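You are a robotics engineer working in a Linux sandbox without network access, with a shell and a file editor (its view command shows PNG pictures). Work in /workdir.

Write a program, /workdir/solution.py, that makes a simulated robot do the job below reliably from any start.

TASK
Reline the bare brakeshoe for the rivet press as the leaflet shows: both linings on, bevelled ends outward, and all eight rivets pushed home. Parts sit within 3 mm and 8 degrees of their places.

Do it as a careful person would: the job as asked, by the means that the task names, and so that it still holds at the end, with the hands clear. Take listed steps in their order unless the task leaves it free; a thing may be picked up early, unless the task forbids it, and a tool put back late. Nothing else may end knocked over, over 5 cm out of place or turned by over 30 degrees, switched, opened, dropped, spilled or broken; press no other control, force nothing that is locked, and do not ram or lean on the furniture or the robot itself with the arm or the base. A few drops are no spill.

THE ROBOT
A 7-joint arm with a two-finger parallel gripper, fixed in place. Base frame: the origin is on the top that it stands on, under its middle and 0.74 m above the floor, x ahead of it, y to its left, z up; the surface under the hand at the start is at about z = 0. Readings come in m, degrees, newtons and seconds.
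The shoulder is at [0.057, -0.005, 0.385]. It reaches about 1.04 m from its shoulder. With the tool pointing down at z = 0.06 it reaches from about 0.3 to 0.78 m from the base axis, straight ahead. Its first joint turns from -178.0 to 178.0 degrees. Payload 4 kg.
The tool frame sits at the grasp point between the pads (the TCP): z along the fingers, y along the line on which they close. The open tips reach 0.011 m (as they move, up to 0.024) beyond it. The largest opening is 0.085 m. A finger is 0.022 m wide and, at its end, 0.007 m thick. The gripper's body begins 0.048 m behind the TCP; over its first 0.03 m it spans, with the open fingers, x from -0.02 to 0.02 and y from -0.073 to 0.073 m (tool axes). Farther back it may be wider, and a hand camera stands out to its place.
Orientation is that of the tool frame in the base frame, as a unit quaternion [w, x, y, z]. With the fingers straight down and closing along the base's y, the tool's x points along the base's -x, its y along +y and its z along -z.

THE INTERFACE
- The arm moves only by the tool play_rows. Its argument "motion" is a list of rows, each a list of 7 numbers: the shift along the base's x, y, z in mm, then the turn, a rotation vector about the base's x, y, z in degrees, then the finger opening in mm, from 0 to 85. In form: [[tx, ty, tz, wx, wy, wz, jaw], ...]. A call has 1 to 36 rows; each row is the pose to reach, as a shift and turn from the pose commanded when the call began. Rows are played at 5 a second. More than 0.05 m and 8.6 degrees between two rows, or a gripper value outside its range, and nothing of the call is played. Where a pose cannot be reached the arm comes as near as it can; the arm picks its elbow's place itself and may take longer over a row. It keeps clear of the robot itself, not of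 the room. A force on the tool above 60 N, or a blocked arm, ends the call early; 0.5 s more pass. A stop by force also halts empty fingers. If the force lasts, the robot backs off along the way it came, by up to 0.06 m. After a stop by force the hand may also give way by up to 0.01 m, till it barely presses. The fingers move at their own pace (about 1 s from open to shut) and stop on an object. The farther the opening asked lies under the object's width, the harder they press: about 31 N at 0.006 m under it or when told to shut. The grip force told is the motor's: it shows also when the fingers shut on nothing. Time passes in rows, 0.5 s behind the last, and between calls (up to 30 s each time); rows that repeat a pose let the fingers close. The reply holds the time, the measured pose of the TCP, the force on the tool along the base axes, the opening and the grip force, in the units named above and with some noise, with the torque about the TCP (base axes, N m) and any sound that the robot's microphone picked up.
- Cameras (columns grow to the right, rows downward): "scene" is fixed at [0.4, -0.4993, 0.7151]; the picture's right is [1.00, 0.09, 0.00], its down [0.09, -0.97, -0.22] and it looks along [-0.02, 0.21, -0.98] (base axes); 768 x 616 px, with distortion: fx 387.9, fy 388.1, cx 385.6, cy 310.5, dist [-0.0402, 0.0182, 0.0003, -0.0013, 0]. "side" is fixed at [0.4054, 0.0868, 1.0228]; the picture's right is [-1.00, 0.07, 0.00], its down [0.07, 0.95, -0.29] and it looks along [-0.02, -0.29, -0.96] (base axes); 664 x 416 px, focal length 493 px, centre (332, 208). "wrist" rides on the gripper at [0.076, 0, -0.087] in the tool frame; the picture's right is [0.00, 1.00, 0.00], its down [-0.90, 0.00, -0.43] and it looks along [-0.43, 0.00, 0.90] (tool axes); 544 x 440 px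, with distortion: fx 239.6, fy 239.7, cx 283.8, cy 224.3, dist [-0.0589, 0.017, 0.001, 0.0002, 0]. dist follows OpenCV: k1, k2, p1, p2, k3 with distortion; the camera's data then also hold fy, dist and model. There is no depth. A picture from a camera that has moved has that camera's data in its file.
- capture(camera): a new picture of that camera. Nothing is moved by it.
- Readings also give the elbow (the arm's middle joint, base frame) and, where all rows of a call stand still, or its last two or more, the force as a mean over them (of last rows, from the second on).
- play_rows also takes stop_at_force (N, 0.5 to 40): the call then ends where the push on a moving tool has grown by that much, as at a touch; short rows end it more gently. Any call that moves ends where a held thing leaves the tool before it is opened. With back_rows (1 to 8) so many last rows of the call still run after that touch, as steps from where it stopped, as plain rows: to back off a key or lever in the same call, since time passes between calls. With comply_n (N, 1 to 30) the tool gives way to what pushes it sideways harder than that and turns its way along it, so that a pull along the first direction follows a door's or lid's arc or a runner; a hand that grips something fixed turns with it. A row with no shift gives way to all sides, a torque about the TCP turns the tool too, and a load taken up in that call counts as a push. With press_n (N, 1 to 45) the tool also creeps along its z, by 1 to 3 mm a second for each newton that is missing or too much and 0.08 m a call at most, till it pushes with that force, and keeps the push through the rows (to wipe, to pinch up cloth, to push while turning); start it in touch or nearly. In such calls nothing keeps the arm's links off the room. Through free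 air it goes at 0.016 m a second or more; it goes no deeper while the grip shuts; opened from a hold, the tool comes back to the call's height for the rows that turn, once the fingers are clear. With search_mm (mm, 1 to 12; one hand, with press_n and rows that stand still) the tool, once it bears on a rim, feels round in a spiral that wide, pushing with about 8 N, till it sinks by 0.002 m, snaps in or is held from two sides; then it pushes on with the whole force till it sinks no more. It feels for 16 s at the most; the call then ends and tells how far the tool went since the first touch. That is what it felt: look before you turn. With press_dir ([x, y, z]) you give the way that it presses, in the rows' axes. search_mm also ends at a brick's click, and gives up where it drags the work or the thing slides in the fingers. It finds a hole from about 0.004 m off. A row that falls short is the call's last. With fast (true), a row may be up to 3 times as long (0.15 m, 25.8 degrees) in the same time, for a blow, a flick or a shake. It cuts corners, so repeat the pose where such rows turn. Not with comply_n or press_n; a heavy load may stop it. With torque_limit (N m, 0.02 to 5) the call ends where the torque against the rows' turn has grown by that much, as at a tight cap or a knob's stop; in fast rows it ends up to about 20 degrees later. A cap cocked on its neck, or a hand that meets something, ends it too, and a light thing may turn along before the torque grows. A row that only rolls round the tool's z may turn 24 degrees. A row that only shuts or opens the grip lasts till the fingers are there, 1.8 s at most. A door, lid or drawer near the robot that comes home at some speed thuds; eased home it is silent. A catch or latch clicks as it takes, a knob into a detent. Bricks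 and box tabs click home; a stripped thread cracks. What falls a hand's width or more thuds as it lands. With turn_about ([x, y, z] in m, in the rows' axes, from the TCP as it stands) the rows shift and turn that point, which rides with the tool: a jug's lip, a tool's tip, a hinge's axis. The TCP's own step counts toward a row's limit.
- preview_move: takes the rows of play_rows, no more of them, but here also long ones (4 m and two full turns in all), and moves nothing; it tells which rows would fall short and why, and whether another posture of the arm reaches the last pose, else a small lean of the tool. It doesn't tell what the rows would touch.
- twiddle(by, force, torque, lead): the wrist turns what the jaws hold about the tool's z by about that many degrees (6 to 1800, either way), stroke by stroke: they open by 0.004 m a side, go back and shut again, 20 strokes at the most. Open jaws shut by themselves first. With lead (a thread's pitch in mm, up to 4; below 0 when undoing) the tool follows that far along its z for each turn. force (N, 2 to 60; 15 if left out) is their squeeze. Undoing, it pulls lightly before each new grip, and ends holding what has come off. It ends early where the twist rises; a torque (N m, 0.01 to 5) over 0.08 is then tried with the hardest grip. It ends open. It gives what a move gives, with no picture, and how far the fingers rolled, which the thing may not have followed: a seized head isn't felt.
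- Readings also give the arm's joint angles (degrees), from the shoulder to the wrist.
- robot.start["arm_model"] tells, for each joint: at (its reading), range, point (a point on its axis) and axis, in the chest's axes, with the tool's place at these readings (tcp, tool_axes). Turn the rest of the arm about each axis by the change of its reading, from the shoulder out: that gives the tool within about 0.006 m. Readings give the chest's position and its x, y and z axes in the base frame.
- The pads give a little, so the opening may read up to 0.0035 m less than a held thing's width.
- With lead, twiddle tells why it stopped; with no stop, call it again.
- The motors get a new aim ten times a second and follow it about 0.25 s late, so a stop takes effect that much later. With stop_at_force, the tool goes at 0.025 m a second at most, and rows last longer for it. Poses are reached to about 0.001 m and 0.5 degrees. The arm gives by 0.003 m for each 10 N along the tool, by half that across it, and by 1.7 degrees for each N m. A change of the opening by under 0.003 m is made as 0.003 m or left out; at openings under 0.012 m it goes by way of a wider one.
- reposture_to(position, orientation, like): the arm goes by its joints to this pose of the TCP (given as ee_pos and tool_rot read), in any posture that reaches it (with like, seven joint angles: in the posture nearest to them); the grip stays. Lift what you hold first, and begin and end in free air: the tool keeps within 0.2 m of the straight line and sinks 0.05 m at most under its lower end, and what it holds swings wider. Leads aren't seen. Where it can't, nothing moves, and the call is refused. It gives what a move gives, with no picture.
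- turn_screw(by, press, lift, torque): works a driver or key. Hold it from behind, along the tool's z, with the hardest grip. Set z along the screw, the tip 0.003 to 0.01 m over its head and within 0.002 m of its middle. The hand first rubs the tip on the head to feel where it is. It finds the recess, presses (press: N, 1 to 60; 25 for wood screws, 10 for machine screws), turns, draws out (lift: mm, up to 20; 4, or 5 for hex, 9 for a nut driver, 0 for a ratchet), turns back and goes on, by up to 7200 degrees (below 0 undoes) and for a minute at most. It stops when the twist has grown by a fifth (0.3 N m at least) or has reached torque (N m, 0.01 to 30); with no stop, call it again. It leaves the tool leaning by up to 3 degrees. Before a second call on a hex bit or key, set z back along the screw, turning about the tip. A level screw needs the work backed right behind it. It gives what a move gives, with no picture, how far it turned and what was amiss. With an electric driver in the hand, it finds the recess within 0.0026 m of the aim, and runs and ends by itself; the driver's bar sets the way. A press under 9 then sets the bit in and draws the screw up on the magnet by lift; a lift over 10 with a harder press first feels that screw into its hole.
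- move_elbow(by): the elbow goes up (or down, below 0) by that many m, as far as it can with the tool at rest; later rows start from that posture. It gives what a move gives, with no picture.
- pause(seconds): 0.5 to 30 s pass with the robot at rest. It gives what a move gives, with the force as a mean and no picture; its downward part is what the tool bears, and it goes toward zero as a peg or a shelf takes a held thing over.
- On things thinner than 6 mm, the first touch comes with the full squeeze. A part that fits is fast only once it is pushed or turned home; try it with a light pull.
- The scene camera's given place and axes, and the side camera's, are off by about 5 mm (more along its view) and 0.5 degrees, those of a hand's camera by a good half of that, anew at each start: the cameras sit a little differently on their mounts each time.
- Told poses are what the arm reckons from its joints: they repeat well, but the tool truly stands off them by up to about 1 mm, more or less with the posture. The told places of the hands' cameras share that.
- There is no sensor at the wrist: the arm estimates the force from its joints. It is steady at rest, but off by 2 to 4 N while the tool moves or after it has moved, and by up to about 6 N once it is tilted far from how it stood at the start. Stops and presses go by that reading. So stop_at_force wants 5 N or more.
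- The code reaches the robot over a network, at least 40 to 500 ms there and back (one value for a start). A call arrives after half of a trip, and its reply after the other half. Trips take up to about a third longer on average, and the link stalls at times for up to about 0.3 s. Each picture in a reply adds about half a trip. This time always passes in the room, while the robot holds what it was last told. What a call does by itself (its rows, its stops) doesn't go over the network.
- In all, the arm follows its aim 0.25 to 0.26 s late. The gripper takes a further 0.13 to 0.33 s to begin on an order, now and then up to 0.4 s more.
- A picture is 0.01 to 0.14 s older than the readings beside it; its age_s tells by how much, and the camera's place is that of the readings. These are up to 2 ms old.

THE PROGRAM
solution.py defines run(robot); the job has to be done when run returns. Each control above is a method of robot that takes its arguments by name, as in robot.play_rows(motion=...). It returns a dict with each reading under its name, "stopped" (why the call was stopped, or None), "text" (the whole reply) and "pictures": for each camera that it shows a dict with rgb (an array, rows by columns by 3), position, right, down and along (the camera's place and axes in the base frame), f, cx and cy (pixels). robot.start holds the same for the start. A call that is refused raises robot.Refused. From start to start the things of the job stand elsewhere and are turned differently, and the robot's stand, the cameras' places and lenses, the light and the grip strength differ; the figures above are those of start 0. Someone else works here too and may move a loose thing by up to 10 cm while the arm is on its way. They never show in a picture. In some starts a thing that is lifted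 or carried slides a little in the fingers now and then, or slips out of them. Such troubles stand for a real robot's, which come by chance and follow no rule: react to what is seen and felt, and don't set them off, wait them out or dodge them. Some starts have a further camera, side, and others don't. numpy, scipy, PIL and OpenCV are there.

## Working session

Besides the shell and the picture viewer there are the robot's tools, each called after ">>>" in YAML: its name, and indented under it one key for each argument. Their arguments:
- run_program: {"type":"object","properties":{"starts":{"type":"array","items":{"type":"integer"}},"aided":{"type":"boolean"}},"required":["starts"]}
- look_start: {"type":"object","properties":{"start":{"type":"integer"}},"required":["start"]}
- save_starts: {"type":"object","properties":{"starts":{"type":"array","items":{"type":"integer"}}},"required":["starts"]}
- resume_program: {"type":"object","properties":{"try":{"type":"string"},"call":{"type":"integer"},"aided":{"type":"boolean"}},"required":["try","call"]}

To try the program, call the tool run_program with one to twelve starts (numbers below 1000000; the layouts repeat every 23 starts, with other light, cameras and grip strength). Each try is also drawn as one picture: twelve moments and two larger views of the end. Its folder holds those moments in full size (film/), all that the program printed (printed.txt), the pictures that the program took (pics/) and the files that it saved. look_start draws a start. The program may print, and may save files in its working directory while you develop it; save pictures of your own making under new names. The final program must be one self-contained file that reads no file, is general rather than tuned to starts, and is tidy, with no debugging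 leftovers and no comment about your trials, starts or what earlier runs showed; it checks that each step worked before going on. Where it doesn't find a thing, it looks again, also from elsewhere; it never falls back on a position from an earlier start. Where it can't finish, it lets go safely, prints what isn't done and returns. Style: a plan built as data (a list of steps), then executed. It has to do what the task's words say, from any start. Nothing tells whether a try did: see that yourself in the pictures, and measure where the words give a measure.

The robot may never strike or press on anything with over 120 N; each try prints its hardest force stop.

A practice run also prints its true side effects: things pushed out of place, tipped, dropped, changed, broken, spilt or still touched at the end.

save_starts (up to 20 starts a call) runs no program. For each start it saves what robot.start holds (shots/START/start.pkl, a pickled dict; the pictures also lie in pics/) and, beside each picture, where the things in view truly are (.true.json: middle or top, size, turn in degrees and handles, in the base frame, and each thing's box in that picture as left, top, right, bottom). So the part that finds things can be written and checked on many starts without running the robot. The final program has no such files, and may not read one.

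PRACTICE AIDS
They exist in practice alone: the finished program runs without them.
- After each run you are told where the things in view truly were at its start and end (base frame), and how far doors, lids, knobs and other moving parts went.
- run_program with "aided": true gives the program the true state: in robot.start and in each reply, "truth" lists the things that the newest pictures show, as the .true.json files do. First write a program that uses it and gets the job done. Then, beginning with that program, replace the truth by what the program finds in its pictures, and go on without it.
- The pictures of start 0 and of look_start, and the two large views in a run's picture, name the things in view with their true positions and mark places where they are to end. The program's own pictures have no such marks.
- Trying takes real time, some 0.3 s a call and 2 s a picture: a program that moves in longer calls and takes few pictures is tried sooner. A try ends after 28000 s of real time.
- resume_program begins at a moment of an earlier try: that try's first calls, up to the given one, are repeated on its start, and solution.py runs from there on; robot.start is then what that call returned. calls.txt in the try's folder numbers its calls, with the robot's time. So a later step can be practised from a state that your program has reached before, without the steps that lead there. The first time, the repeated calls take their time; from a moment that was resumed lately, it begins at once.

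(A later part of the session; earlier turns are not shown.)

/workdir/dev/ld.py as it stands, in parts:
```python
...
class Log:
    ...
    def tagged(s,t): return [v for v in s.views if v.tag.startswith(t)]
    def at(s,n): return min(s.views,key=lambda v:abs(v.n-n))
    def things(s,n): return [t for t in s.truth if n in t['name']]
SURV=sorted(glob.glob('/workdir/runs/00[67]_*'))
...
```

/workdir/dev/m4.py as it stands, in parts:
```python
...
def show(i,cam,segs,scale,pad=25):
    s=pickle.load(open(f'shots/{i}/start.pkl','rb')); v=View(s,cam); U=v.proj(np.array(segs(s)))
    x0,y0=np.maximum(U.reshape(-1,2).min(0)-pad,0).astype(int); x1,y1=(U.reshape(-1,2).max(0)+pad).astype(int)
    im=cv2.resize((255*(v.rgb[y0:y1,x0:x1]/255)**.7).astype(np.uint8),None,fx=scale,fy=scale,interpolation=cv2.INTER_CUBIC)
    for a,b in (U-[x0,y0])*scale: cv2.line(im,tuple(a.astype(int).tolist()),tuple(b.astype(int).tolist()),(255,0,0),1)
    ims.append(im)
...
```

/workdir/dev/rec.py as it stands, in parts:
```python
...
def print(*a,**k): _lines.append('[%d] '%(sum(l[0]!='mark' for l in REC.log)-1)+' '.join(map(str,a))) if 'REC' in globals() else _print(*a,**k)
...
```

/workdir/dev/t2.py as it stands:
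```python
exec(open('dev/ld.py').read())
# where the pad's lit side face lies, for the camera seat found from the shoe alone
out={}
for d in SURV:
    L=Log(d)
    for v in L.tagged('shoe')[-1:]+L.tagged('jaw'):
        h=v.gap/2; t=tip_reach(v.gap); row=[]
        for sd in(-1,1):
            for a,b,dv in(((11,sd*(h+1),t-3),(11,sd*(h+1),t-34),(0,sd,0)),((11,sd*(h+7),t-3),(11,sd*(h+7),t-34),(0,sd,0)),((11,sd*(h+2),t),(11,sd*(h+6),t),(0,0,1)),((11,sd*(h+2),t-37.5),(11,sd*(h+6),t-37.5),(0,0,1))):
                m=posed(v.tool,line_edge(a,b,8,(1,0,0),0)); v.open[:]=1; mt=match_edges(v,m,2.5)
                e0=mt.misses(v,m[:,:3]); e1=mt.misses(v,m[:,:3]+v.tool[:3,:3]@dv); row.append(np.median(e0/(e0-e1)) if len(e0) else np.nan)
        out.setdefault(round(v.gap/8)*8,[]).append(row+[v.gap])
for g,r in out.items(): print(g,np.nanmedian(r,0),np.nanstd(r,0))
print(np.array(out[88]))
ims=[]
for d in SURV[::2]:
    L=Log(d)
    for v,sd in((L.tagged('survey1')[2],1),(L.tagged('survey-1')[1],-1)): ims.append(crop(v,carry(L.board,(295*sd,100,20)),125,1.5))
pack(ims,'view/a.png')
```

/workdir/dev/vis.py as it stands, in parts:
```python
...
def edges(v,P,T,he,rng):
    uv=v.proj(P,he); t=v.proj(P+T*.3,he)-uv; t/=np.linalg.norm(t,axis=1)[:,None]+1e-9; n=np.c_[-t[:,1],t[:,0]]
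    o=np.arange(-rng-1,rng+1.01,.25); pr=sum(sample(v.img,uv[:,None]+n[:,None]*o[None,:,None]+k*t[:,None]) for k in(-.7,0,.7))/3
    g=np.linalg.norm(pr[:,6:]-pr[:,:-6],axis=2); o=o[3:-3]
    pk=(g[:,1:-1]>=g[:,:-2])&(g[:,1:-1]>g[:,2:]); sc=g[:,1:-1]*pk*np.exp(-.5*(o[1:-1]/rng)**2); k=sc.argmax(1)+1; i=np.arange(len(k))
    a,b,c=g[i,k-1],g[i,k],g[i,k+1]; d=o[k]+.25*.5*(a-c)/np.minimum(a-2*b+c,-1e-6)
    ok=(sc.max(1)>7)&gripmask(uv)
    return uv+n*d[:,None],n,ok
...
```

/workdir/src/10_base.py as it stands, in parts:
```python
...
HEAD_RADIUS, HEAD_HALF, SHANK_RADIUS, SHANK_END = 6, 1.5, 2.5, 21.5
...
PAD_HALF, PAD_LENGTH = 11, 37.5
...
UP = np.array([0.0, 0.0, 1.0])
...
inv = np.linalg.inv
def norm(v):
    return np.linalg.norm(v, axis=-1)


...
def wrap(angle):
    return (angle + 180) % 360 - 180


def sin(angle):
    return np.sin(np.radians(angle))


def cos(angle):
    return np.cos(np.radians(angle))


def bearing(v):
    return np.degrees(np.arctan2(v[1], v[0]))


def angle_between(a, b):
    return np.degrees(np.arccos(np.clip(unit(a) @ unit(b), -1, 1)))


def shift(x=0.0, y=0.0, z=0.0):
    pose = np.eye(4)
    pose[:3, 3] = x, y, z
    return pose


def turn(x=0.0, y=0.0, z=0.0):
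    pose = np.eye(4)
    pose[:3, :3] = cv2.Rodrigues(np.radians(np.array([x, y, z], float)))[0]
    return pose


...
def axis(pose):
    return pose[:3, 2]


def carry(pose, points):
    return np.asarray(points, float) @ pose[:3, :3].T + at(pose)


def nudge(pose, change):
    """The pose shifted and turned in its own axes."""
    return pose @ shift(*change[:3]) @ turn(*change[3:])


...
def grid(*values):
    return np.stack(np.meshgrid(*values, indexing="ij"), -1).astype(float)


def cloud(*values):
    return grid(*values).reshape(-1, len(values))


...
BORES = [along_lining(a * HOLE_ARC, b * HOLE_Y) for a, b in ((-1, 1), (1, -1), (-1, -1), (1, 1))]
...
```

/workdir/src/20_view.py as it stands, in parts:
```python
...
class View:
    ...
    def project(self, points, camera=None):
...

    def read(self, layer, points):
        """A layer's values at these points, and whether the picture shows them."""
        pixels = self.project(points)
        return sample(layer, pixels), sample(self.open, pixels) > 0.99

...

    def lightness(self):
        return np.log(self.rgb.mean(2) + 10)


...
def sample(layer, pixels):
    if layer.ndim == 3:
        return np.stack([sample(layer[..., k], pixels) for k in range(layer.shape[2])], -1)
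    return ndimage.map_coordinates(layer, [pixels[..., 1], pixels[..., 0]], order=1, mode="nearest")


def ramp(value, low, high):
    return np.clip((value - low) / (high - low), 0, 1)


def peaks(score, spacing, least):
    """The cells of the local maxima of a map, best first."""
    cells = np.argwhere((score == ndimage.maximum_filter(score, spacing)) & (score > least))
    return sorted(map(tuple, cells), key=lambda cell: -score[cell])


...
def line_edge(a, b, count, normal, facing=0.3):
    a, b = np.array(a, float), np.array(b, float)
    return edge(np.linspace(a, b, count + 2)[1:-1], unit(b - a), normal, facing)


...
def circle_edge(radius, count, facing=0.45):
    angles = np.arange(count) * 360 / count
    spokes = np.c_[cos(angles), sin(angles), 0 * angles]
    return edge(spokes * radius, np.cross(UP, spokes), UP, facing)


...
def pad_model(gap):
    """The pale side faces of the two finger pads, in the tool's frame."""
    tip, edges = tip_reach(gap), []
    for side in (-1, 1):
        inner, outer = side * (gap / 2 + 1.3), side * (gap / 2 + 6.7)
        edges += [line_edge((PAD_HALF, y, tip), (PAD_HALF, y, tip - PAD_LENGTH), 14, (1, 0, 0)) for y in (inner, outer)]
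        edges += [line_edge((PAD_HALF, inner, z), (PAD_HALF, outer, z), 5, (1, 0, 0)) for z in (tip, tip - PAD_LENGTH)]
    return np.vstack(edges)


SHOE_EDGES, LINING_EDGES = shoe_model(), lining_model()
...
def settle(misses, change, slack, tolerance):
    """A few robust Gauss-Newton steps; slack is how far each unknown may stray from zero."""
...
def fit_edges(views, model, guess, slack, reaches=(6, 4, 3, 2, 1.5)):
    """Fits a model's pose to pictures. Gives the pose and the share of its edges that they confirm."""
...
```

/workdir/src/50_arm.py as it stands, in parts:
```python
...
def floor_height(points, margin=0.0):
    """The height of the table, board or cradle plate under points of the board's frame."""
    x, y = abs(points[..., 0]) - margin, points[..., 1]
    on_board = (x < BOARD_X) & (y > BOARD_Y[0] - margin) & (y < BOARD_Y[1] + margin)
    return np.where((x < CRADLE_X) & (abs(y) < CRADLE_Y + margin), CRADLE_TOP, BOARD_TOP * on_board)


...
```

```bash
cd /workdir && rm -f view/a.png && python dev/t2.py && cat dev/t3.py && python - <<'E'
exec(open('dev/ld.py').read())
L=Log(SURV[1])
for t in L.truth: print(t)
E
```

```text
88 [ 0.42  0.05 -0.54  0.03  0.23 -0.37 -0.42  0.19 85.25] [0.43 0.7  1.88 0.48 0.58 0.59 1.08 0.41 0.08]
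56 [ 0.46 -0.18  0.14 -0.07  0.23 -0.53 -0.32  0.01 56.4 ] [0.4  0.61 1.57 0.56 0.56 0.53 1.33 0.48 0.09]
24 [ 0.3  -0.17  0.44 -0.04  0.21 -0.53  0.38 -0.13 24.4 ] [0.46 0.54 1.52 0.5  0.5  0.51 1.61 0.51 0.07]
0 [-0.52 -0.44  0.97 -0.28 -0.42 -0.75  0.25 -0.18  0.  ] [0.36 0.46 1.51 0.65 0.48 0.38 1.63 0.68 0.  ]
[[ 0.48 -0.45  1.84 -0.1  -0.25 -1.18 -0.36 -0.14 85.3 ]
 [ 0.36  1.23 -0.58  0.32  0.17 -0.58  0.36  0.49 85.1 ]
 [-0.1  -1.01  2.5  -0.96  0.29 -0.66 -0.42 -0.83 85.3 ]
 [-0.07  0.67 -0.51 -0.34 -0.14 -0.99 -0.78 -0.32 85.1 ]
 [ 0.32 -0.7  -0.99   nan -0.87 -0.19 -1.81  0.46 85.3 ]
 [-0.1  -1.   -2.14  0.14  1.14  0.33 -1.9   0.05 85.2 ]
 [ 0.85 -0.02  1.91 -0.15  0.34 -0.52 -0.48  0.2  85.3 ]
 [ 0.64  0.11 -2.35  0.8   1.05  0.54 -0.42  0.6  85.2 ]
 [ 1.21  0.45 -2.41  0.03  0.52 -0.23 -0.17  0.18 85.3 ]
 [ 0.86  0.14  2.19  0.46 -0.16  0.62  2.17  0.29 85.2 ]]
exec(open('dev/ld.py').read())
D={}
for d in SURV:
    L=Log(d); ref=[]
    for v in L.tagged('survey'):
        im=cv2.GaussianBlur(v.rgb,(0,0),.8); lg=np.log(im+8); F=np.dstack([lg[...,1]-lg[...,2],lg[...,0]-lg[...,1],lg[...,1]])
        def get(P):
            f,ok=v.read(F,P); return f[ok]
        b=get(carry(L.board,cloud(np.r_[-350:-170:7,170:350:7],np.r_[-90:170:7],(12,)))); m=np.median(b,0); ref.append(m)
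        add=lambda k,P:D.setdefault(k,[]).append(get(P)-m)
        D.setdefault('board',[]).append(b-m)
        add('table',carry(L.board,cloud(np.r_[-440:-390:7],np.r_[-90:170:7],(0,))))
        for r in RINGS:
            add('ring',carry(L.board,r+circle_edge(6.5,8)[:,:3])); add('ringhole',carry(L.board,r[None]))
            c=carry(L.board,r); u=unit((at(v.camera)-c)*[1,1,0])
            if angle_between(at(v.camera)-c,UP)>25: add('ringside',(c+u*9.7-4.5*UP)[None])
        for t in L.things('brake lin'): add('lining',np.array(t['centre'])*1000+cloud((-9,0,9),(-9,0,9),(10,)))
        for t in L.things('rivet'):
            c=np.array(t['centre'])*1000
            if t['tilt']==0:
                add('head',(c+11*UP)[None])
                if angle_between(at(v.camera)-c,UP)>28: add('shank',(c-6*UP)[None])
            else: add('lying',c[None])
    print(L.name,round(L.sup,2),at(L.board),np.mean(ref,0),np.std(ref,0))
for k,f in D.items():
    f=np.vstack(f); print(k,len(f),*[np.percentile(f[:,j],(2,15,50,85,98)) for j in range(3)])
{'name': 'brake lining', 'centre': [0.241, 0.513, 0.023], 'size': [0.131, 0.056, 0.021], 'yaw': -104.0, 'tilt': 0, 'foot_top_z': [0.012, 0.033]}
{'name': 'lining rivet', 'centre': [0.416, 0.54, 0.024], 'size': [0.012, 0.012, 0.023], 'yaw': -63.0, 'tilt': 0, 'foot_top_z': [0.012, 0.035]}
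{'name': 'lining rivet', 'centre': [0.442, 0.502, 0.024], 'size': [0.012, 0.012, 0.023], 'yaw': -139.0, 'tilt': 0, 'foot_top_z': [0.012, 0.035]}
{'name': 'lining rivet', 'centre': [0.378, 0.613, 0.024], 'size': [0.012, 0.012, 0.023], 'yaw': 180.0, 'tilt': 0, 'foot_top_z': [0.012, 0.035]}
{'name': 'lining rivet', 'centre': [0.343, 0.649, 0.012], 'size': [0.012, 0.012, 0.023], 'yaw': 94.0, 'tilt': 0, 'foot_top_z': [0.0, 0.023]}
{'name': 'brake lining', 'centre': [0.23, 0.016, 0.023], 'size': [0.131, 0.056, 0.021], 'yaw': -90.0, 'tilt': 0, 'foot_top_z': [0.012, 0.033]}
{'name': 'lining rivet', 'centre': [0.458, -0.02, 0.005], 'size': [0.012, 0.012, 0.023], 'yaw': 53.0, 'tilt': 81, 'foot_top_z': [-0.004, 0.014]}
{'name': 'lining rivet', 'centre': [0.45, 0.015, 0.012], 'size': [0.012, 0.012, 0.023], 'yaw': 4.0, 'tilt': 0, 'foot_top_z': [0.0, 0.023]}
{'name': 'lining rivet', 'centre': [0.334, 0.007, 0.024], 'size': [0.012, 0.012, 0.023], 'yaw': -137.0, 'tilt': 0, 'foot_top_z': [0.012, 0.035]}
{'name': 'lining rivet', 'centre': [0.324, -0.053, 0.024], 'size': [0.012, 0.012, 0.023], 'yaw': 19.0, 'tilt': 0, 'foot_top_z': [0.012, 0.035]}
{'name': 'lining leaflet', 'centre': [0.582, 0.293, 0.133], 'size': [0.42, 0.193, 0.265], 'yaw': -90.0, 'tilt': 0, 'foot_top_z': [0.0, 0.265]}
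{'name': 'bare brakeshoe', 'centre': [0.265, 0.28, 0.054], 'size': [0.3, 0.09, 0.083], 'yaw': -90.0, 'tilt': 0, 'foot_top_z': [0.012, 0.095]}
{'name': 'lining board', 'centre': [0.305, 0.28, 0.011], 'size': [0.72, 0.28, 0.021], 'yaw': -90.0, 'tilt': 0, 'foot_top_z': [0.0, 0.021]}
```

View /workdir/start0/pics/000_scene.png

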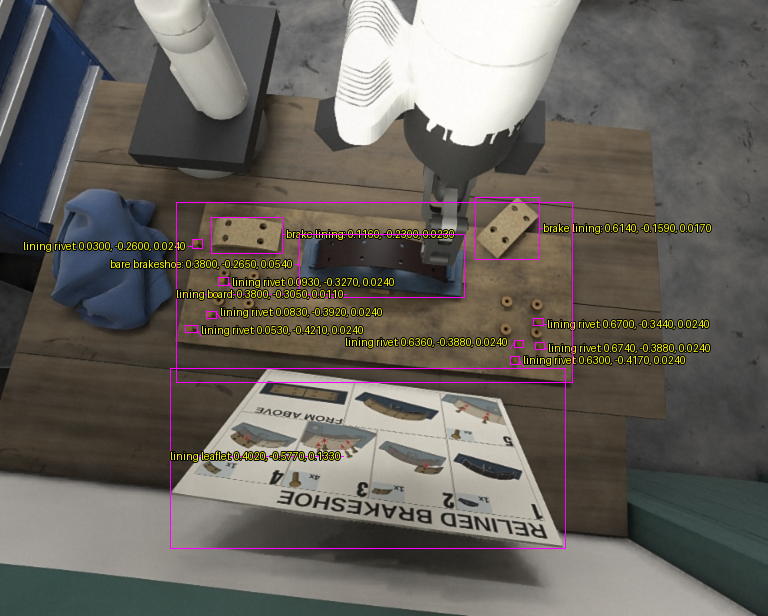

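View /workdir/view/a.png

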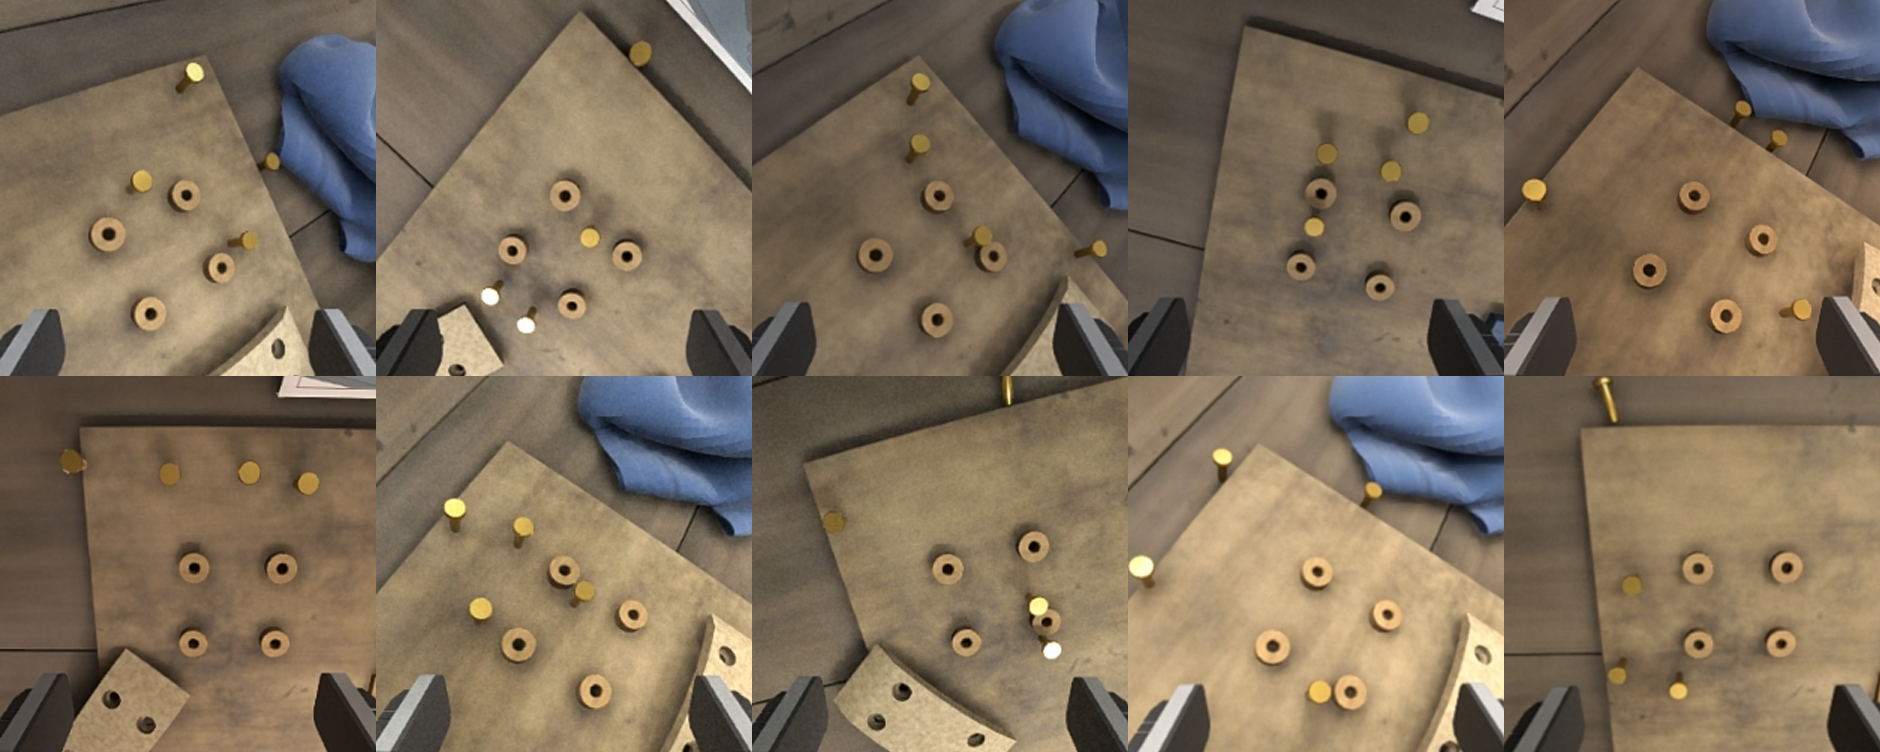

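```bash
cd /workdir && python - <<'E'
import re
p='src/20_view.py'; s=open(p).read()
s=s.replace("""        edges += [line_edge((PAD_HALF, inner, z), (PAD_HALF, outer, z), 5, (1, 0, 0)) for z in (tip, tip - PAD_LENGTH)]
""","""        edges.append(line_edge((PAD_HALF, inner, tip - PAD_LENGTH), (PAD_HALF, outer, tip - PAD_LENGTH), 8, (1, 0, 0)))
""")
s=s.replace('''    def read(self, layer, points):''','''    def ground(self, pixels, height):
        """The points at this height that the pixels show."""
        flat = cv2.undistortPoints(((pixels - self.centre) / self.focus)[:, None], np.eye(3), self.dist)[:, 0]
        rays = np.c_[flat, np.ones(len(flat))] @ self.camera[:3, :3].T
        return at(self.camera) + rays * (height - at(self.camera)[2]) / np.minimum(rays[:, 2:], -0.01)

    def read(self, layer, points):''')
s=s.replace('''    def lightness(self):''','''    def yellowness(self):
        _, green, blue = cv2.split(cv2.GaussianBlur(self.rgb, (0, 0), 0.8))
        return np.log((green + 8) / (blue + 8))

    def lightness(self):''')
open(p,'w').write(s)
E
cat > src/40_parts.py <<'E'
# ---------------------------------------------------------------- finding linings

def lining_guesses(view):
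    """Level poses for each four dark spots that are spaced like a lining's bores."""
    lightness = view.lightness()
    pits = cv2.morphologyEx(cv2.GaussianBlur(lightness, (0, 0), 1), cv2.MORPH_BLACKHAT,
                            cv2.getStructuringElement(cv2.MORPH_ELLIPSE, (25, 25)))
    spots = peaks(cv2.GaussianBlur(pits, (0, 0), 3) * view.open, 13, 0.3)[:60]
    if len(spots) < 4:
        return
    places = view.ground(np.array(spots, float)[:, ::-1], 25)
    pairs = [((a + b) / 2, b - a) for a, b in itertools.combinations(places, 2) if 22 < norm(b - a) < 48]
    for (near, first), (far, second) in itertools.combinations(pairs, 2):
        second = second * np.sign(first @ second)
        along, across = far - near, (first + second) / 2
        if norm(first - second) < 9 and 1.8 < norm(along) / (norm(across) + 1e-6) < 2.7 and abs(angle_between(along, across) - 90) < 14:
            scale = norm(at(BORES[0]) - at(BORES[3])) / norm(along)
            middle = at(view.camera) + ((near + far) / 2 - at(view.camera)) * scale
            yield shift(*(middle + 8 * UP)) @ turn(z=bearing(along))


def fit_lining(views, guess):
    """The better of the two ways round that a lining may lie: its pose, its support and its lead over the other."""
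    fits = [fit_edges(views, LINING_EDGES, guess @ turn(z=spin), (5, 5, 5, 5, 5, 5)) for spin in (0, 180)]
    (_, worse), (pose, support) = sorted(fits, key=lambda fit: fit[1])
    return pose, support, support - worse


def find_linings(views):
    """The poses of the linings that lie face up in these pictures."""
    found = []
    for view in views:
        for guess in lining_guesses(view):
            if any(norm(at(guess) - at(pose)) < 40 for pose in found):
                continue
            fits = [fit_edges([view], LINING_EDGES, guess @ turn(*tilt), (8, 8, 12, 10, 10, 6), (8, 6, 4, 3, 2))
                    for tilt in cloud((-12, 0, 12), (-12, 0, 12))]
            fits = sorted(fits, key=lambda fit: -fit[1])[:3]
            pose, support, lead = max((fit_lining(views, pose) for pose, _ in fits), key=lambda fit: fit[1])
            if support > 0.55:
                found.append(pose)
    return found


# ---------------------------------------------------------------- finding rivets

def cylinder(radius, low, high, count=24):
    rim = circle_edge(radius, count)[:, :3]
    return np.r_[rim + low * UP, rim + high * UP]


RIVET_HULLS = cylinder(HEAD_RADIUS, -HEAD_HALF, HEAD_HALF), cylinder(SHANK_RADIUS, -SHANK_END, -HEAD_HALF)
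RIVET_MIDDLE = -8 * UP


def standing(place):
    return shift(*place) @ shift(z=SHANK_END)


def head_down(place):
    return shift(*place) @ shift(z=HEAD_HALF) @ turn(y=180)


def lying(place, yaw):
    """A rivet on its side, with its head towards this bearing."""
    return shift(*place) @ turn(z=yaw) @ shift(-RIVET_MIDDLE[2], 0, HEAD_RADIUS + 0.2) @ turn(y=81)


def rivet_cover(view, pose, pixels, softness):
    """How fully a rivet at this pose would cover each pixel."""
    head, end = view.project(carry(pose, [(0, 0, 0), (0, 0, -SHANK_END)]))
    angles = bearing(end - head) + np.arange(0, 360, 15)
    normals = np.array([cos(angles), sin(angles)])
    spread = pixels @ normals
    depths = [((view.project(carry(pose, hull)) @ normals).max(0) - spread).min(1) for hull in RIVET_HULLS]
    return ramp(np.maximum(*depths), -softness, softness)


class Brass:
    """Where a picture is yellower than the board. Glare may be brass or not, so it counts for nothing."""

    def __init__(self, view, board_yellow):
        self.view = view
        self.share = ramp(view.yellowness() - board_yellow, 0.1, 0.3)
        self.weight = view.open * ramp(cv2.dilate(view.rgb[..., 1], np.ones((2, 2))), 252, 240)

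    def patch(self, pose, radius=19):
        """The pixels round a rivet, with their shares and weights."""
        middle = carry(pose, RIVET_MIDDLE)
        half = int(min(radius * self.view.focus[0] / max(carry(inv(self.view.camera), middle)[2], 60), 50))
        offsets = cloud(range(-half, half + 1), range(-half, half + 1))
        pixels = np.round(self.view.project(middle)) + offsets[norm(offsets) <= half]
        pixels = pixels[sample(self.weight, pixels) > 0.05]
        return self.view, pixels, sample(self.share, pixels), sample(self.weight, pixels)


def rivet_gain(patches, pose):
    """How much brass a rivet at this pose explains, and what it could at best."""
    gain = most = 0.0
    for view, pixels, share, weight in patches:
        cover = rivet_cover(view, pose, pixels, 1)
        gain += (weight * cover * (2 * share - cover)).sum()
        most += (weight * cover ** 2).sum()
    return gain, most


def fit_rivet(maps, guess, slack):
    """Fits a rivet's outline to the brass. Gives the pose, the brass explained and the support (up to 1)."""
    patches = [brass.patch(guess) for brass in maps]
    change = np.zeros(6)

    def misses(trial):
        return np.concatenate([weight * (rivet_cover(view, nudge(guess, trial), pixels, softness) - share)
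                               for view, pixels, share, weight in patches])

    for softness in (3, 3, 2, 2, 1.5, 1, 1, 1):
        change = settle(misses, change, slack, 2)
    gain, most = rivet_gain(patches, nudge(guess, change))
    return nudge(guess, change), gain, gain / max(most, 40)


def brass_spots(maps, board, centre, span):
    """Places on the bench over which the pictures agree on brass, best first."""
    steps = np.arange(-span, span + 1, 2.0)
    floor = grid(centre[0] + steps, centre[1] + steps, (0,))[:, :, 0]
    floor[..., 2] = floor_height(floor)
    floor = carry(board, floor)
    score = 0
    for height in (3, 7, 12, 17, 22):
        shares, seen = np.array([brass.view.read(np.maximum(brass.share, 0.6 - 0.6 * brass.weight), floor + height * UP)
                                 for brass in maps]).swapaxes(0, 1)
        agreed = np.exp((seen * np.log(shares + 0.05)).sum(0) / np.maximum(seen.sum(0), 1)) * (seen.sum(0) > 1)
        score = np.maximum(score, ndimage.gaussian_filter(agreed, 1.5))
    return [floor[cell] for cell in peaks(score, 7, 0.25)]


def rivet_at(maps, place):
    """The best of the ways that a rivet may rest at a place, as fit_rivet gives it."""
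    patches = [brass.patch(standing(place), 25) for brass in maps]
    on_side = [lying(place, yaw) @ shift(z=slide) for yaw in range(0, 360, 20) for slide in (-6, 0)]
    on_side = sorted(on_side, key=lambda pose: -rivet_gain(patches, pose)[0])
    reverse = next(pose for pose in on_side if axis(pose) @ axis(on_side[0]) < 0)
    fits = [fit_rivet(maps, pose, (4, 4, 2, 1, 1, 0)) for pose in (standing(place), head_down(place))]
    fits += [fit_rivet(maps, pose, (2, 4, 4, 15, 3, 0)) for pose in (on_side[0], reverse)]
    return max(fits, key=lambda fit: fit[1])


def find_rivets(maps, board, centre, span):
    """The poses of the loose rivets round a place of the board's frame, the surest first."""
    fits = [rivet_at(maps, place) for place in brass_spots(maps, board, centre, span)[:14]]
    found = []
    for pose, _, support in sorted(fits, key=lambda fit: -fit[1]):
        if support > 0.35 and all(norm(carry(pose, RIVET_MIDDLE) - carry(other, RIVET_MIDDLE)) > 11 for other in found):
            found.append(pose)
    return found


E
cat > dev/t4.py <<'E'
exec(open('dev/ld.py').read())
for d in SURV:
    L=Log(d); print(L.name, round(L.sup,2))
    ys=[]
    for v in L.tagged('shoe'):
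        y,ok=v.read(v.yellowness(),carry(L.board,cloud(np.r_[-200:200:8],np.r_[70:170:8],(12,)))); ys+=list(y[ok])
    yel=np.median(ys)
    for sd in(1,-1):
        V=L.tagged('survey%d'%sd); M=[Brass(v,yel) for v in V]; t0=time.time()
        sp=brass_spots(M,L.board,(290*sd,60),170); t1=time.time()
        for p in sp:
            pose,g,s=rivet_at(M,p); c=carry(pose,(0,0,-10)); t=min(L.things('rivet'),key=lambda t:norm(np.array(t['centre'])*1000-c))
            print('  ',sd,carry(inv(L.board),c).round(0),'err',(c-np.array(t['centre'])*1000).round(1),'tilt %.0f/%d'%(angle_between(axis(pose),UP),t['tilt']),'gain %.0f sup %.2f'%(g,s))
        t2=time.time()
        for pose in find_linings(V):
            _,s,lead=fit_lining(V,pose); c=carry(pose,(0,0,-10.5)); t=min(L.things('brake lin'),key=lambda t:norm(np.array(t['centre'])*1000-c))
            print('   LIN',(c-np.array(t['centre'])*1000).round(1),'yaw %.1f tilt %.1f/%d sup %.2f lead %.3f'%(wrap(bearing(pose[:3,0])-t['yaw']),angle_between(axis(pose),UP),t['tilt'],s,lead))
        print('   times %.1f %.1f %.1f'%(t1-t0,t2-t1,time.time()-t2))
E
OMP_NUM_THREADS=1 python dev/t4.py
```

```text
006_start16 0.93
   1 [326. 162.  24.] err [ 0.9 -0.3 -1.5] tilt 1/0 gain 418 sup 0.84
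   1 [262. 115.  24.] err [ 0.8 -0.3 -0.5] tilt 2/0 gain 389 sup 0.75
   1 [365.  91.  12.] err [ 0.5 -0.6 -1.2] tilt 1/0 gain 201 sup 0.59
   1 [310.  54.  24.] err [ 0.5 -0.6 -1.3] tilt 1/0 gain 239 sup 0.61
   1 [301.  49.  18.] err [-4.   8.4 -7.3] tilt 92/0 gain -236 sup -0.38
   1 [235.  45.  19.] err [-69.6  26.4  -5.7] tilt 179/0 gain -264 sup -0.47
   1 [235.  97.  19.] err [-17.5  26.4  -5.8] tilt 179/0 gain -375 sup -0.56
   1 [292.  97.  17.] err [-17.6 -29.9  -7.9] tilt 179/0 gain -331 sup -0.53
   LIN [ 0.8 -0.5  0.2] yaw 0.2 tilt 0.7/0 sup 0.94 lead 0.135
   times 0.1 3.1 2.1
   -1 [-316.  185.   12.] err [ 0.2 -0.1 -0.7] tilt 1/0 gain 457 sup 0.88
   -1 [-263.   93.   25.] err [ 0.7 -0.1 -0.4] tilt 2/0 gain 488 sup 0.91
   -1 [-250.   18.   25.] err [ 0.4 -0.2 -0.2] tilt 1/0 gain 516 sup 0.92
   -1 [-281.   16.   24.] err [ 0.3 -0.2 -0.6] tilt 1/0 gain 480 sup 0.88
   -1 [-116.  235.   13.] err [ 143.5 -147.1  -11.7] tilt 0/0 gain -12 sup -0.31
   -1 [-141.  236.   13.] err [  51.5 -175.1    0.3] tilt 0/0 gain -14 sup -0.35
   -1 [-226.  232.   16.] err [ 47.4 -89.6   2.7] tilt 1/0 gain -252 sup -1.00
   -1 [-235.   45.   18.] err [ 27.1 -15.6  -7.1] tilt 179/0 gain -250 sup -0.45
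   -1 [-292.   45.   19.] err [28.9 11.  -6.2] tilt 177/0 gain -316 sup -0.58
   -1 [-235.   99.   24.] err [  7.1 -28.4  -1. ] tilt 179/0 gain -278 sup -0.63
   LIN [ 0.4 -0.5  0.2] yaw -0.0 tilt 4.7/6 sup 0.96 lead 0.207
   times 0.1 3.5 0.8
006_start3 0.92
   1 [265. 185.  12.] err [ 0.3 -1.1  0.2] tilt 2/0 gain 348 sup 0.66
   1 [273.  69.  24.] err [ 0.2 -1.1  0.3] tilt 1/0 gain 609 sup 0.91
   1 [333.  59.  24.] err [ 0.3 -1.3 -0. ] tilt 2/0 gain 562 sup 0.84
   1 [300. 193.   5.] err [ 0.2 -0.9 -0.1] tilt 86/81 gain 406 sup 0.70
   1 [140. 236.  14.] err [ 51.4 124.2   1.7] tilt 0/0 gain -5 sup -0.14
   1 [292.  98.  19.] err [ 28.9 -19.6  -4.9] tilt 179/0 gain -315 sup -0.53
   1 [292.  45.  18.] err [-24.2 -19.8  -6.2] tilt 178/0 gain -306 sup -0.57
   1 [234.  45.  20.] err [-24.2  37.5  -4.4] tilt 180/0 gain -297 sup -0.54
   1 [236.  98.  20.] err [29.5 36.3 -4.4] tilt 178/0 gain -381 sup -0.65
   LIN [ 0.3 -1.2  1.5] yaw 0.2 tilt 1.0/0 sup 0.86 lead 0.184
   times 0.1 3.3 1.2
   -1 [-260.  151.   24.] err [ 0.6 -1.  -0.6] tilt 1/0 gain 570 sup 1.01
   -1 [-333.  113.   24.] err [ 0.4 -0.8 -0.9] tilt 1/0 gain 766 sup 1.00
   -1 [-369.   78.   12.] err [ 0.3 -0.9 -0.9] tilt 1/0 gain 502 sup 0.87
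   -1 [-222.  177.   24.] err [ 0.4 -1.  -0.1] tilt 1/0 gain 686 sup 0.94
   -1 [-235.   98.   21.] err [-53.  -26.   -3.8] tilt 179/0 gain -194 sup -0.42
   -1 [-234.   45.   18.] err [-106.1  -26.6   -6.2] tilt 180/0 gain -243 sup -0.40
   -1 [-292.   98.   21.] err [-15.1 -42.4  -3.4] tilt 178/0 gain -303 sup -0.46
   -1 [-292.   44.   20.] err [-68.4 -41.8  -4.3] tilt 178/0 gain -267 sup -0.50
   LIN [ 0.6 -1.4  1.4] yaw 0.6 tilt 1.2/0 sup 0.90 lead 0.194
   times 0.1 3.1 1.7
007_start0 0.93
   1 [287.  62.  25.] err [1.1 0.2 0.4] tilt 1/0 gain 693 sup 1.02
   1 [327. 156.  23.] err [ 0.7 -0.3 -1. ] tilt 0/0 gain 509 sup 1.03
   1 [297. 127.  24.] err [ 0.8 -0.3 -0.6] tilt 1/0 gain 485 sup 0.97
   1 [351.  -6.  23.] err [ 0.4  0.5 -1.2] tilt 2/0 gain 571 sup 0.85
   1 [289.  54.  21.] err [-1.4  7.7 -3.6] tilt 87/0 gain 66 sup 0.10
   1 [234.  45.  18.] err [53.7 17.3 -6.3] tilt 179/0 gain -254 sup -0.47
   1 [292.  97.  18.] err [ 6.4 29.9 -6.3] tilt 179/0 gain -333 sup -0.54
   1 [234.  98.  20.] err [ 53.9 -35.8  -4.1] tilt 179/0 gain -365 sup -0.57
   LIN [0.9 0.1 1.1] yaw 0.0 tilt 1.3/0 sup 0.87 lead 0.214
   times 0.1 3.0 1.9
   -1 [-250.  153.   24.] err [ 1.1  0.  -0.5] tilt 1/0 gain 568 sup 1.00
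   -1 [-290.   80.   25.] err [1.1 0.1 0.6] tilt 1/0 gain 682 sup 0.97
   -1 [-256.  124.   24.] err [ 1.  -0.1  0. ] tilt 2/0 gain 550 sup 0.92
   -1 [-294.  124.   24.] err [ 1.   0.1 -0.1] tilt 1/0 gain 774 sup 0.94
   -1 [-292.   44.   19.] err [ 3.  35.4 -5.2] tilt 178/0 gain -322 sup -0.62
   LIN [ 1.  -0.2  2.2] yaw 0.3 tilt 5.9/6 sup 0.92 lead 0.233
   times 0.1 1.9 0.3
007_start1 0.93
   1 [237. 156.  25.] err [ 0.4 -1.2  0.5] tilt 2/0 gain 846 sup 1.00
   1 [291. 141.  25.] err [-0.8 -1.1 -0. ] tilt 1/0 gain 490 sup 1.00
   1 [281. 178.  24.] err [-0.5 -1.1 -0.1] tilt 1/0 gain 519 sup 0.97
   1 [249.  32.  25.] err [-0.1 -0.9  0.4] tilt 1/0 gain 593 sup 1.01
   1 [337. -63.  18.] err [-129.7    3.2   -6.8] tilt 76/0 gain -166 sup -1.00
   1 [291.  44.  19.] err [-21.4 -39.4  -5.9] tilt 178/0 gain -234 sup -0.43
   1 [243.  37.  21.] err [ 7.7 -0.1 -4.2] tilt 86/0 gain 48 sup 0.07
   1 [291.  97.  20.] err [-32.1  30.7  -5.2] tilt 179/0 gain -325 sup -0.51
   1 [322. -69.  13.] err [-123.1   18.7  -12.4] tilt 76/0 gain -110 sup -1.00
   1 [235.  97.  21.] err [-40.8  41.9  -3.9] tilt 179/0 gain -384 sup -0.60
   LIN [-0.2 -0.5  1.3] yaw 0.3 tilt 1.3/0 sup 0.90 lead 0.227
   times 0.1 3.5 1.4
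   -1 [-275.  172.   24.] err [ 0.2 -1.8 -0.2] tilt 1/0 gain 607 sup 1.07
   -1 [-277.  125.   24.] err [-0.5 -1.2 -0.2] tilt 1/0 gain 515 sup 1.03
   -1 [-325.   32.   24.] err [-0.3 -1.3 -0.2] tilt 1/0 gain 594 sup 0.98
   -1 [-367.   78.   12.] err [-0.2 -1.4  0.2] tilt 2/0 gain 509 sup 0.87
   -1 [-203.  223.    6.] err [-13.9 -88.3 -18.4] tilt 81/0 gain -0 sup -0.00
   -1 [-202.  223.    5.] err [-15.  -89.8 -19.1] tilt 81/0 gain -0 sup -0.00
   -1 [-196.  224.    4.] err [-18.2 -94.  -20.2] tilt 81/0 gain -0 sup -0.00
   -1 [-196.  225.    4.] err [-17.  -95.3 -20.2] tilt 81/0 gain 0 sup 0.00
   -1 [-204.  228.   11.] err [ -9.6 -91.7 -12.4] tilt 0/0 gain 0 sup 0.00
   -1 [-204.  230.   11.] err [ -8.2 -93.1 -12.4] tilt 0/0 gain 0 sup 0.00
   -1 [-197.  225.    4.] err [-16.7 -94.2 -19.6] tilt 81/0 gain -0 sup -0.01
   -1 [-204.  223.    5.] err [-13.6 -88.2 -19. ] tilt 81/0 gain -0 sup -0.00
   -1 [-200.  224.    5.] err [-15.2 -91.6 -19.3] tilt 81/0 gain -0 sup -0.00
   -1 [-200.  226.    5.] err [-13.9 -92.9 -19.3] tilt 81/0 gain 0 sup 0.00
   -1 [-202.  228.   11.] err [-11.  -93.1 -12.4] tilt 0/0 gain 0 sup 0.00
   -1 [-202.  230.   11.] err [ -9.6 -94.5 -12.4] tilt 0/0 gain 0 sup 0.00
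   -1 [-202.  223.    5.] err [-14.6 -89.9 -18.9] tilt 81/0 gain -0 sup -0.00
   -1 [-202.  223.    5.] err [-14.2 -89.8 -19.2] tilt 81/0 gain -0 sup -0.00
   -1 [-202.  224.    5.] err [-13.8 -90.5 -19.3] tilt 81/0 gain 0 sup 0.00
   -1 [-198.  226.    5.] err [-15.3 -94.3 -19.3] tilt 81/0 gain 0 sup 0.00
   -1 [-200.  228.   11.] err [-12.4 -94.5 -12.4] tilt 0/0 gain 0 sup 0.00
   -1 [-200.  230.   11.] err [-11.  -95.9 -12.4] tilt 0/0 gain 0 sup 0.00
   -1 [-200.  223.    5.] err [-16.  -91.4 -18.9] tilt 81/0 gain -0 sup -0.00
   -1 [-200.  223.    5.] err [-15.8 -91.4 -19.2] tilt 81/0 gain -0 sup -0.00
   -1 [-196.  224.    5.] err [-18.1 -94.3 -19.3] tilt 81/0 gain 0 sup 0.00
   -1 [-196.  225.    5.] err [-17.  -95.2 -19.3] tilt 81/0 gain 0 sup 0.00
   -1 [-198.  228.   11.] err [-13.8 -95.9 -12.4] tilt 0/0 gain 0 sup 0.00
   -1 [-198.  230.   11.] err [-12.4 -97.3 -12.4] tilt 0/0 gain 0 sup 0.00
   -1 [-198.  223.    5.] err [-17.4 -92.8 -18.9] tilt 81/0 gain -0 sup -0.00
   -1 [-198.  223.    5.] err [-17.2 -92.9 -19.1] tilt 81/0 gain -0 sup -0.00
   -1 [-198.  224.    5.] err [-16.6 -93.3 -19.3] tilt 81/0 gain 0 sup 0.00
   -1 [-194.  225.    5.] err [-18.4 -96.6 -19.3] tilt 81/0 gain 0 sup 0.00
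   -1 [-196.  228.   11.] err [-15.2 -97.3 -12.4] tilt 0/0 gain 0 sup 0.00
   -1 [-196.  230.   11.] err [-13.8 -98.8 -12.4] tilt 0/0 gain 0 sup 0.00
   -1 [-194.  221.   12.] err [-21.8 -94.4 -12.3] tilt 0/0 gain -0 sup -0.00
   -1 [-196.  224.    5.] err [-18.6 -94.3 -19.1] tilt 81/0 gain -0 sup -0.00
   -1 [-196.  224.    5.] err [-18.  -94.7 -19.3] tilt 81/0 gain 0 sup 0.00
   -1 [-196.  226.    5.] err [-16.6 -96.1 -19.3] tilt 81/0 gain 0 sup 0.00
   -1 [-194.  228.   11.] err [-16.7 -98.8 -12.4] tilt 0/0 gain 0 sup 0.00
   -1 [-194.  230.   11.] err [ -15.2 -100.2  -12.4] tilt 0/0 gain 0 sup 0.00
   -1 [-192.  221.   12.] err [-22.6 -95.4 -12.3] tilt 0/0 gain -0 sup -0.00
   -1 [-192.  222.   11.] err [-22.3 -95.9 -12.5] tilt 0/0 gain 0 sup 0.00
   -1 [-192.  224.   11.] err [-20.9 -97.4 -12.5] tilt 0/0 gain 0 sup 0.00
   -1 [-192.  226.   11.] err [-19.5 -98.8 -12.5] tilt 0/0 gain 0 sup 0.00
   -1 [-192.  228.   11.] err [ -18.1 -100.2  -12.5] tilt 0/0 gain 0 sup 0.00
   -1 [-192.  230.   11.] err [ -16.6 -101.6  -12.4] tilt 0/0 gain 0 sup 0.00
   -1 [-190.  221.   12.] err [-24.4 -97.1 -12.3] tilt 0/0 gain -0 sup -0.00
   -1 [-190.  222.   11.] err [-23.7 -97.4 -12.5] tilt 0/0 gain 0 sup 0.00
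   -1 [-190.  224.   11.] err [-22.3 -98.8 -12.5] tilt 0/0 gain 0 sup 0.00
   -1 [-190.  226.   11.] err [ -20.9 -100.2  -12.5] tilt 0/0 gain 0 sup 0.00
   -1 [-190.  228.   11.] err [ -19.5 -101.6  -12.5] tilt 0/0 gain 0 sup 0.00
   -1 [-190.  230.   11.] err [ -18.1 -103.   -12.4] tilt 0/0 gain 0 sup 0.00
   -1 [-188.  221.   12.] err [-25.4 -98.1 -12.3] tilt 0/0 gain -0 sup -0.00
   -1 [-188.  222.   11.] err [-25.1 -98.8 -12.5] tilt 0/0 gain 0 sup 0.00
   -1 [-188.  224.   11.] err [ -23.7 -100.2  -12.5] tilt 0/0 gain 0 sup 0.00
   -1 [-188.  226.   11.] err [ -22.3 -101.6  -12.5] tilt 0/0 gain 0 sup 0.00
   -1 [-188.  228.   11.] err [ -20.9 -103.   -12.5] tilt 0/0 gain 0 sup 0.00
   -1 [-188.  230.   11.] err [ -19.5 -104.4  -12.5] tilt 0/0 gain 0 sup 0.00
   -1 [-186.  221.   12.] err [-26.9 -99.6 -12.3] tilt 0/0 gain -0 sup -0.00
   -1 [-186.  222.   11.] err [ -26.6 -100.2  -12.5] tilt 0/0 gain 0 sup 0.00
   -1 [-186.  224.   11.] err [ -25.1 -101.6  -12.5] tilt 0/0 gain 0 sup 0.00
   -1 [-186.  226.   11.] err [ -23.7 -103.   -12.5] tilt 0/0 gain 0 sup 0.00
   -1 [-186.  228.   11.] err [ -22.3 -104.4  -12.5] tilt 0/0 gain 0 sup 0.00
   -1 [-186.  230.   11.] err [ -20.9 -105.8  -12.5] tilt 0/0 gain 0 sup 0.00
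   -1 [-184.  221.   12.] err [ -28.5 -101.1  -12.3] tilt 0/0 gain -0 sup -0.00
   -1 [-182.  223.    5.] err [ -28.5 -103.9  -19.1] tilt 81/0 gain -0 sup -0.00
   -1 [-182.  224.    5.] err [ -28.  -104.2  -19.3] tilt 81/0 gain -0 sup -0.00
   -1 [-184.  226.   11.] err [ -25.1 -104.4  -12.5] tilt 0/0 gain 0 sup 0.00
   -1 [-184.  228.   11.] err [ -23.7 -105.8  -12.5] tilt 0/0 gain 0 sup 0.00
   -1 [-184.  230.   11.] err [ -22.3 -107.3  -12.5] tilt 0/0 gain 0 sup 0.00
   -1 [-184.  223.    5.] err [ -27.5 -102.5  -19. ] tilt 81/0 gain -0 sup -0.00
   -1 [-180.  223.    5.] err [ -30.1 -105.   -19.1] tilt 81/0 gain -0 sup -0.00
   -1 [-180.  224.    5.] err [ -29.4 -105.6  -19.3] tilt 81/0 gain 0 sup 0.00
   -1 [-180.  225.    5.] err [ -28.3 -106.5  -19.3] tilt 81/0 gain 0 sup 0.00
   -1 [-182.  228.   11.] err [ -25.1 -107.3  -12.5] tilt 0/0 gain 0 sup 0.00
   -1 [-182.  230.   11.] err [ -23.7 -108.7  -12.5] tilt 0/0 gain 0 sup 0.00
   -1 [-178.  222.    5.] err [ -31.9 -105.8  -18.9] tilt 81/0 gain -0 sup -0.00
   -1 [-178.  223.    5.] err [ -31.7 -106.2  -19.2] tilt 81/0 gain -0 sup -0.00
   -1 [-178.  224.    5.] err [ -30.8 -107.1  -19.3] tilt 81/0 gain 0 sup 0.00
   -1 [-178.  225.    5.] err [ -29.7 -107.9  -19.3] tilt 81/0 gain 0 sup 0.00
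   -1 [-180.  228.   11.] err [ -26.5 -108.7  -12.5] tilt 0/0 gain 0 sup 0.00
   -1 [-180.  230.   11.] err [ -25.1 -110.1  -12.5] tilt 0/0 gain 0 sup 0.00
   -1 [-179.  223.    5.] err [ -30.7 -105.3  -18.9] tilt 81/0 gain -0 sup -0.00
   -1 [-180.  223.    5.] err [ -30.2 -105.3  -19.2] tilt 81/0 gain -0 sup -0.00
   -1 [-180.  224.    5.] err [ -29.3 -106.1  -19.3] tilt 81/0 gain 0 sup 0.00
   -1 [-176.  226.    5.] err [ -30.8 -109.9  -19.3] tilt 81/0 gain 0 sup 0.00
   -1 [-178.  228.   11.] err [ -28.  -110.1  -12.5] tilt 0/0 gain 0 sup 0.00
   -1 [-178.  230.   11.] err [ -26.5 -111.5  -12.5] tilt 0/0 gain 0 sup 0.00
   -1 [-175.  221.   12.] err [ -35.  -107.4  -12.3] tilt 0/0 gain -0 sup -0.00
   -1 [-178.  223.    5.] err [ -31.3 -106.5  -19.3] tilt 81/0 gain -0 sup -0.00
   -1 [-184.  225.    4.] err [ -26.2 -103.7  -20.3] tilt 81/0 gain 0 sup 0.00
   -1 [-176.  226.   11.] err [ -30.8 -110.1  -12.5] tilt 0/0 gain 0 sup 0.00
   -1 [-176.  228.   11.] err [ -29.4 -111.5  -12.5] tilt 0/0 gain 0 sup 0.00
   -1 [-176.  230.   11.] err [ -27.9 -112.9  -12.5] tilt 0/0 gain 0 sup 0.00
   -1 [-174.  221.   12.] err [ -35.7 -108.3  -12.3] tilt 0/0 gain -0 sup -0.00
   -1 [-174.  222.   11.] err [ -35.  -108.7  -12.5] tilt 0/0 gain 0 sup 0.00
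   -1 [-174.  224.   11.] err [ -33.6 -110.1  -12.5] tilt 0/0 gain 0 sup 0.00
   -1 [-174.  226.   11.] err [ -32.2 -111.5  -12.5] tilt 0/0 gain 0 sup 0.00
   -1 [-174.  228.   11.] err [ -30.8 -112.9  -12.5] tilt 0/0 gain 0 sup 0.00
   -1 [-174.  230.   11.] err [ -29.4 -114.3  -12.5] tilt 0/0 gain 0 sup 0.00
   -1 [-172.  221.   12.] err [ -36.9 -109.4  -12.3] tilt 0/0 gain -0 sup -0.00
   -1 [-172.  222.   11.] err [ -36.4 -110.1  -12.5] tilt 0/0 gain 0 sup 0.00
   -1 [-172.  224.   11.] err [ -35.  -111.5  -12.5] tilt 0/0 gain 0 sup 0.00
   -1 [-172.  226.   11.] err [ -33.6 -112.9  -12.5] tilt 0/0 gain 0 sup 0.00
   -1 [-172.  228.   11.] err [ -32.2 -114.3  -12.5] tilt 0/0 gain 0 sup 0.00
   -1 [-172.  230.   11.] err [ -30.8 -115.8  -12.5] tilt 0/0 gain 0 sup 0.00
   -1 [-170.  221.   12.] err [ -38.8 -110.7  -12.4] tilt 0/0 gain -0 sup -0.00
   -1 [-170.  222.   11.] err [ -37.8 -111.5  -12.5] tilt 0/0 gain 0 sup 0.00
   -1 [-170.  224.   11.] err [ -36.4 -112.9  -12.5] tilt 0/0 gain 0 sup 0.00
   -1 [-170.  226.   11.] err [ -35.  -114.3  -12.5] tilt 0/0 gain 0 sup 0.00
   -1 [-170.  228.   11.] err [ -33.6 -115.8  -12.5] tilt 0/0 gain 0 sup 0.00
   -1 [-170.  230.   11.] err [ -32.2 -117.2  -12.5] tilt 0/0 gain 0 sup 0.00
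   -1 [-165.  223.    5.] err [ -40.9 -115.5  -18.7] tilt 81/0 gain -0 sup -0.00
   -1 [-170.  223.    5.] err [ -37.2 -112.5  -19.2] tilt 81/0 gain -0 sup -0.00
   -1 [-170.  224.    5.] err [ -36.4 -113.1  -19.4] tilt 81/0 gain 0 sup 0.00
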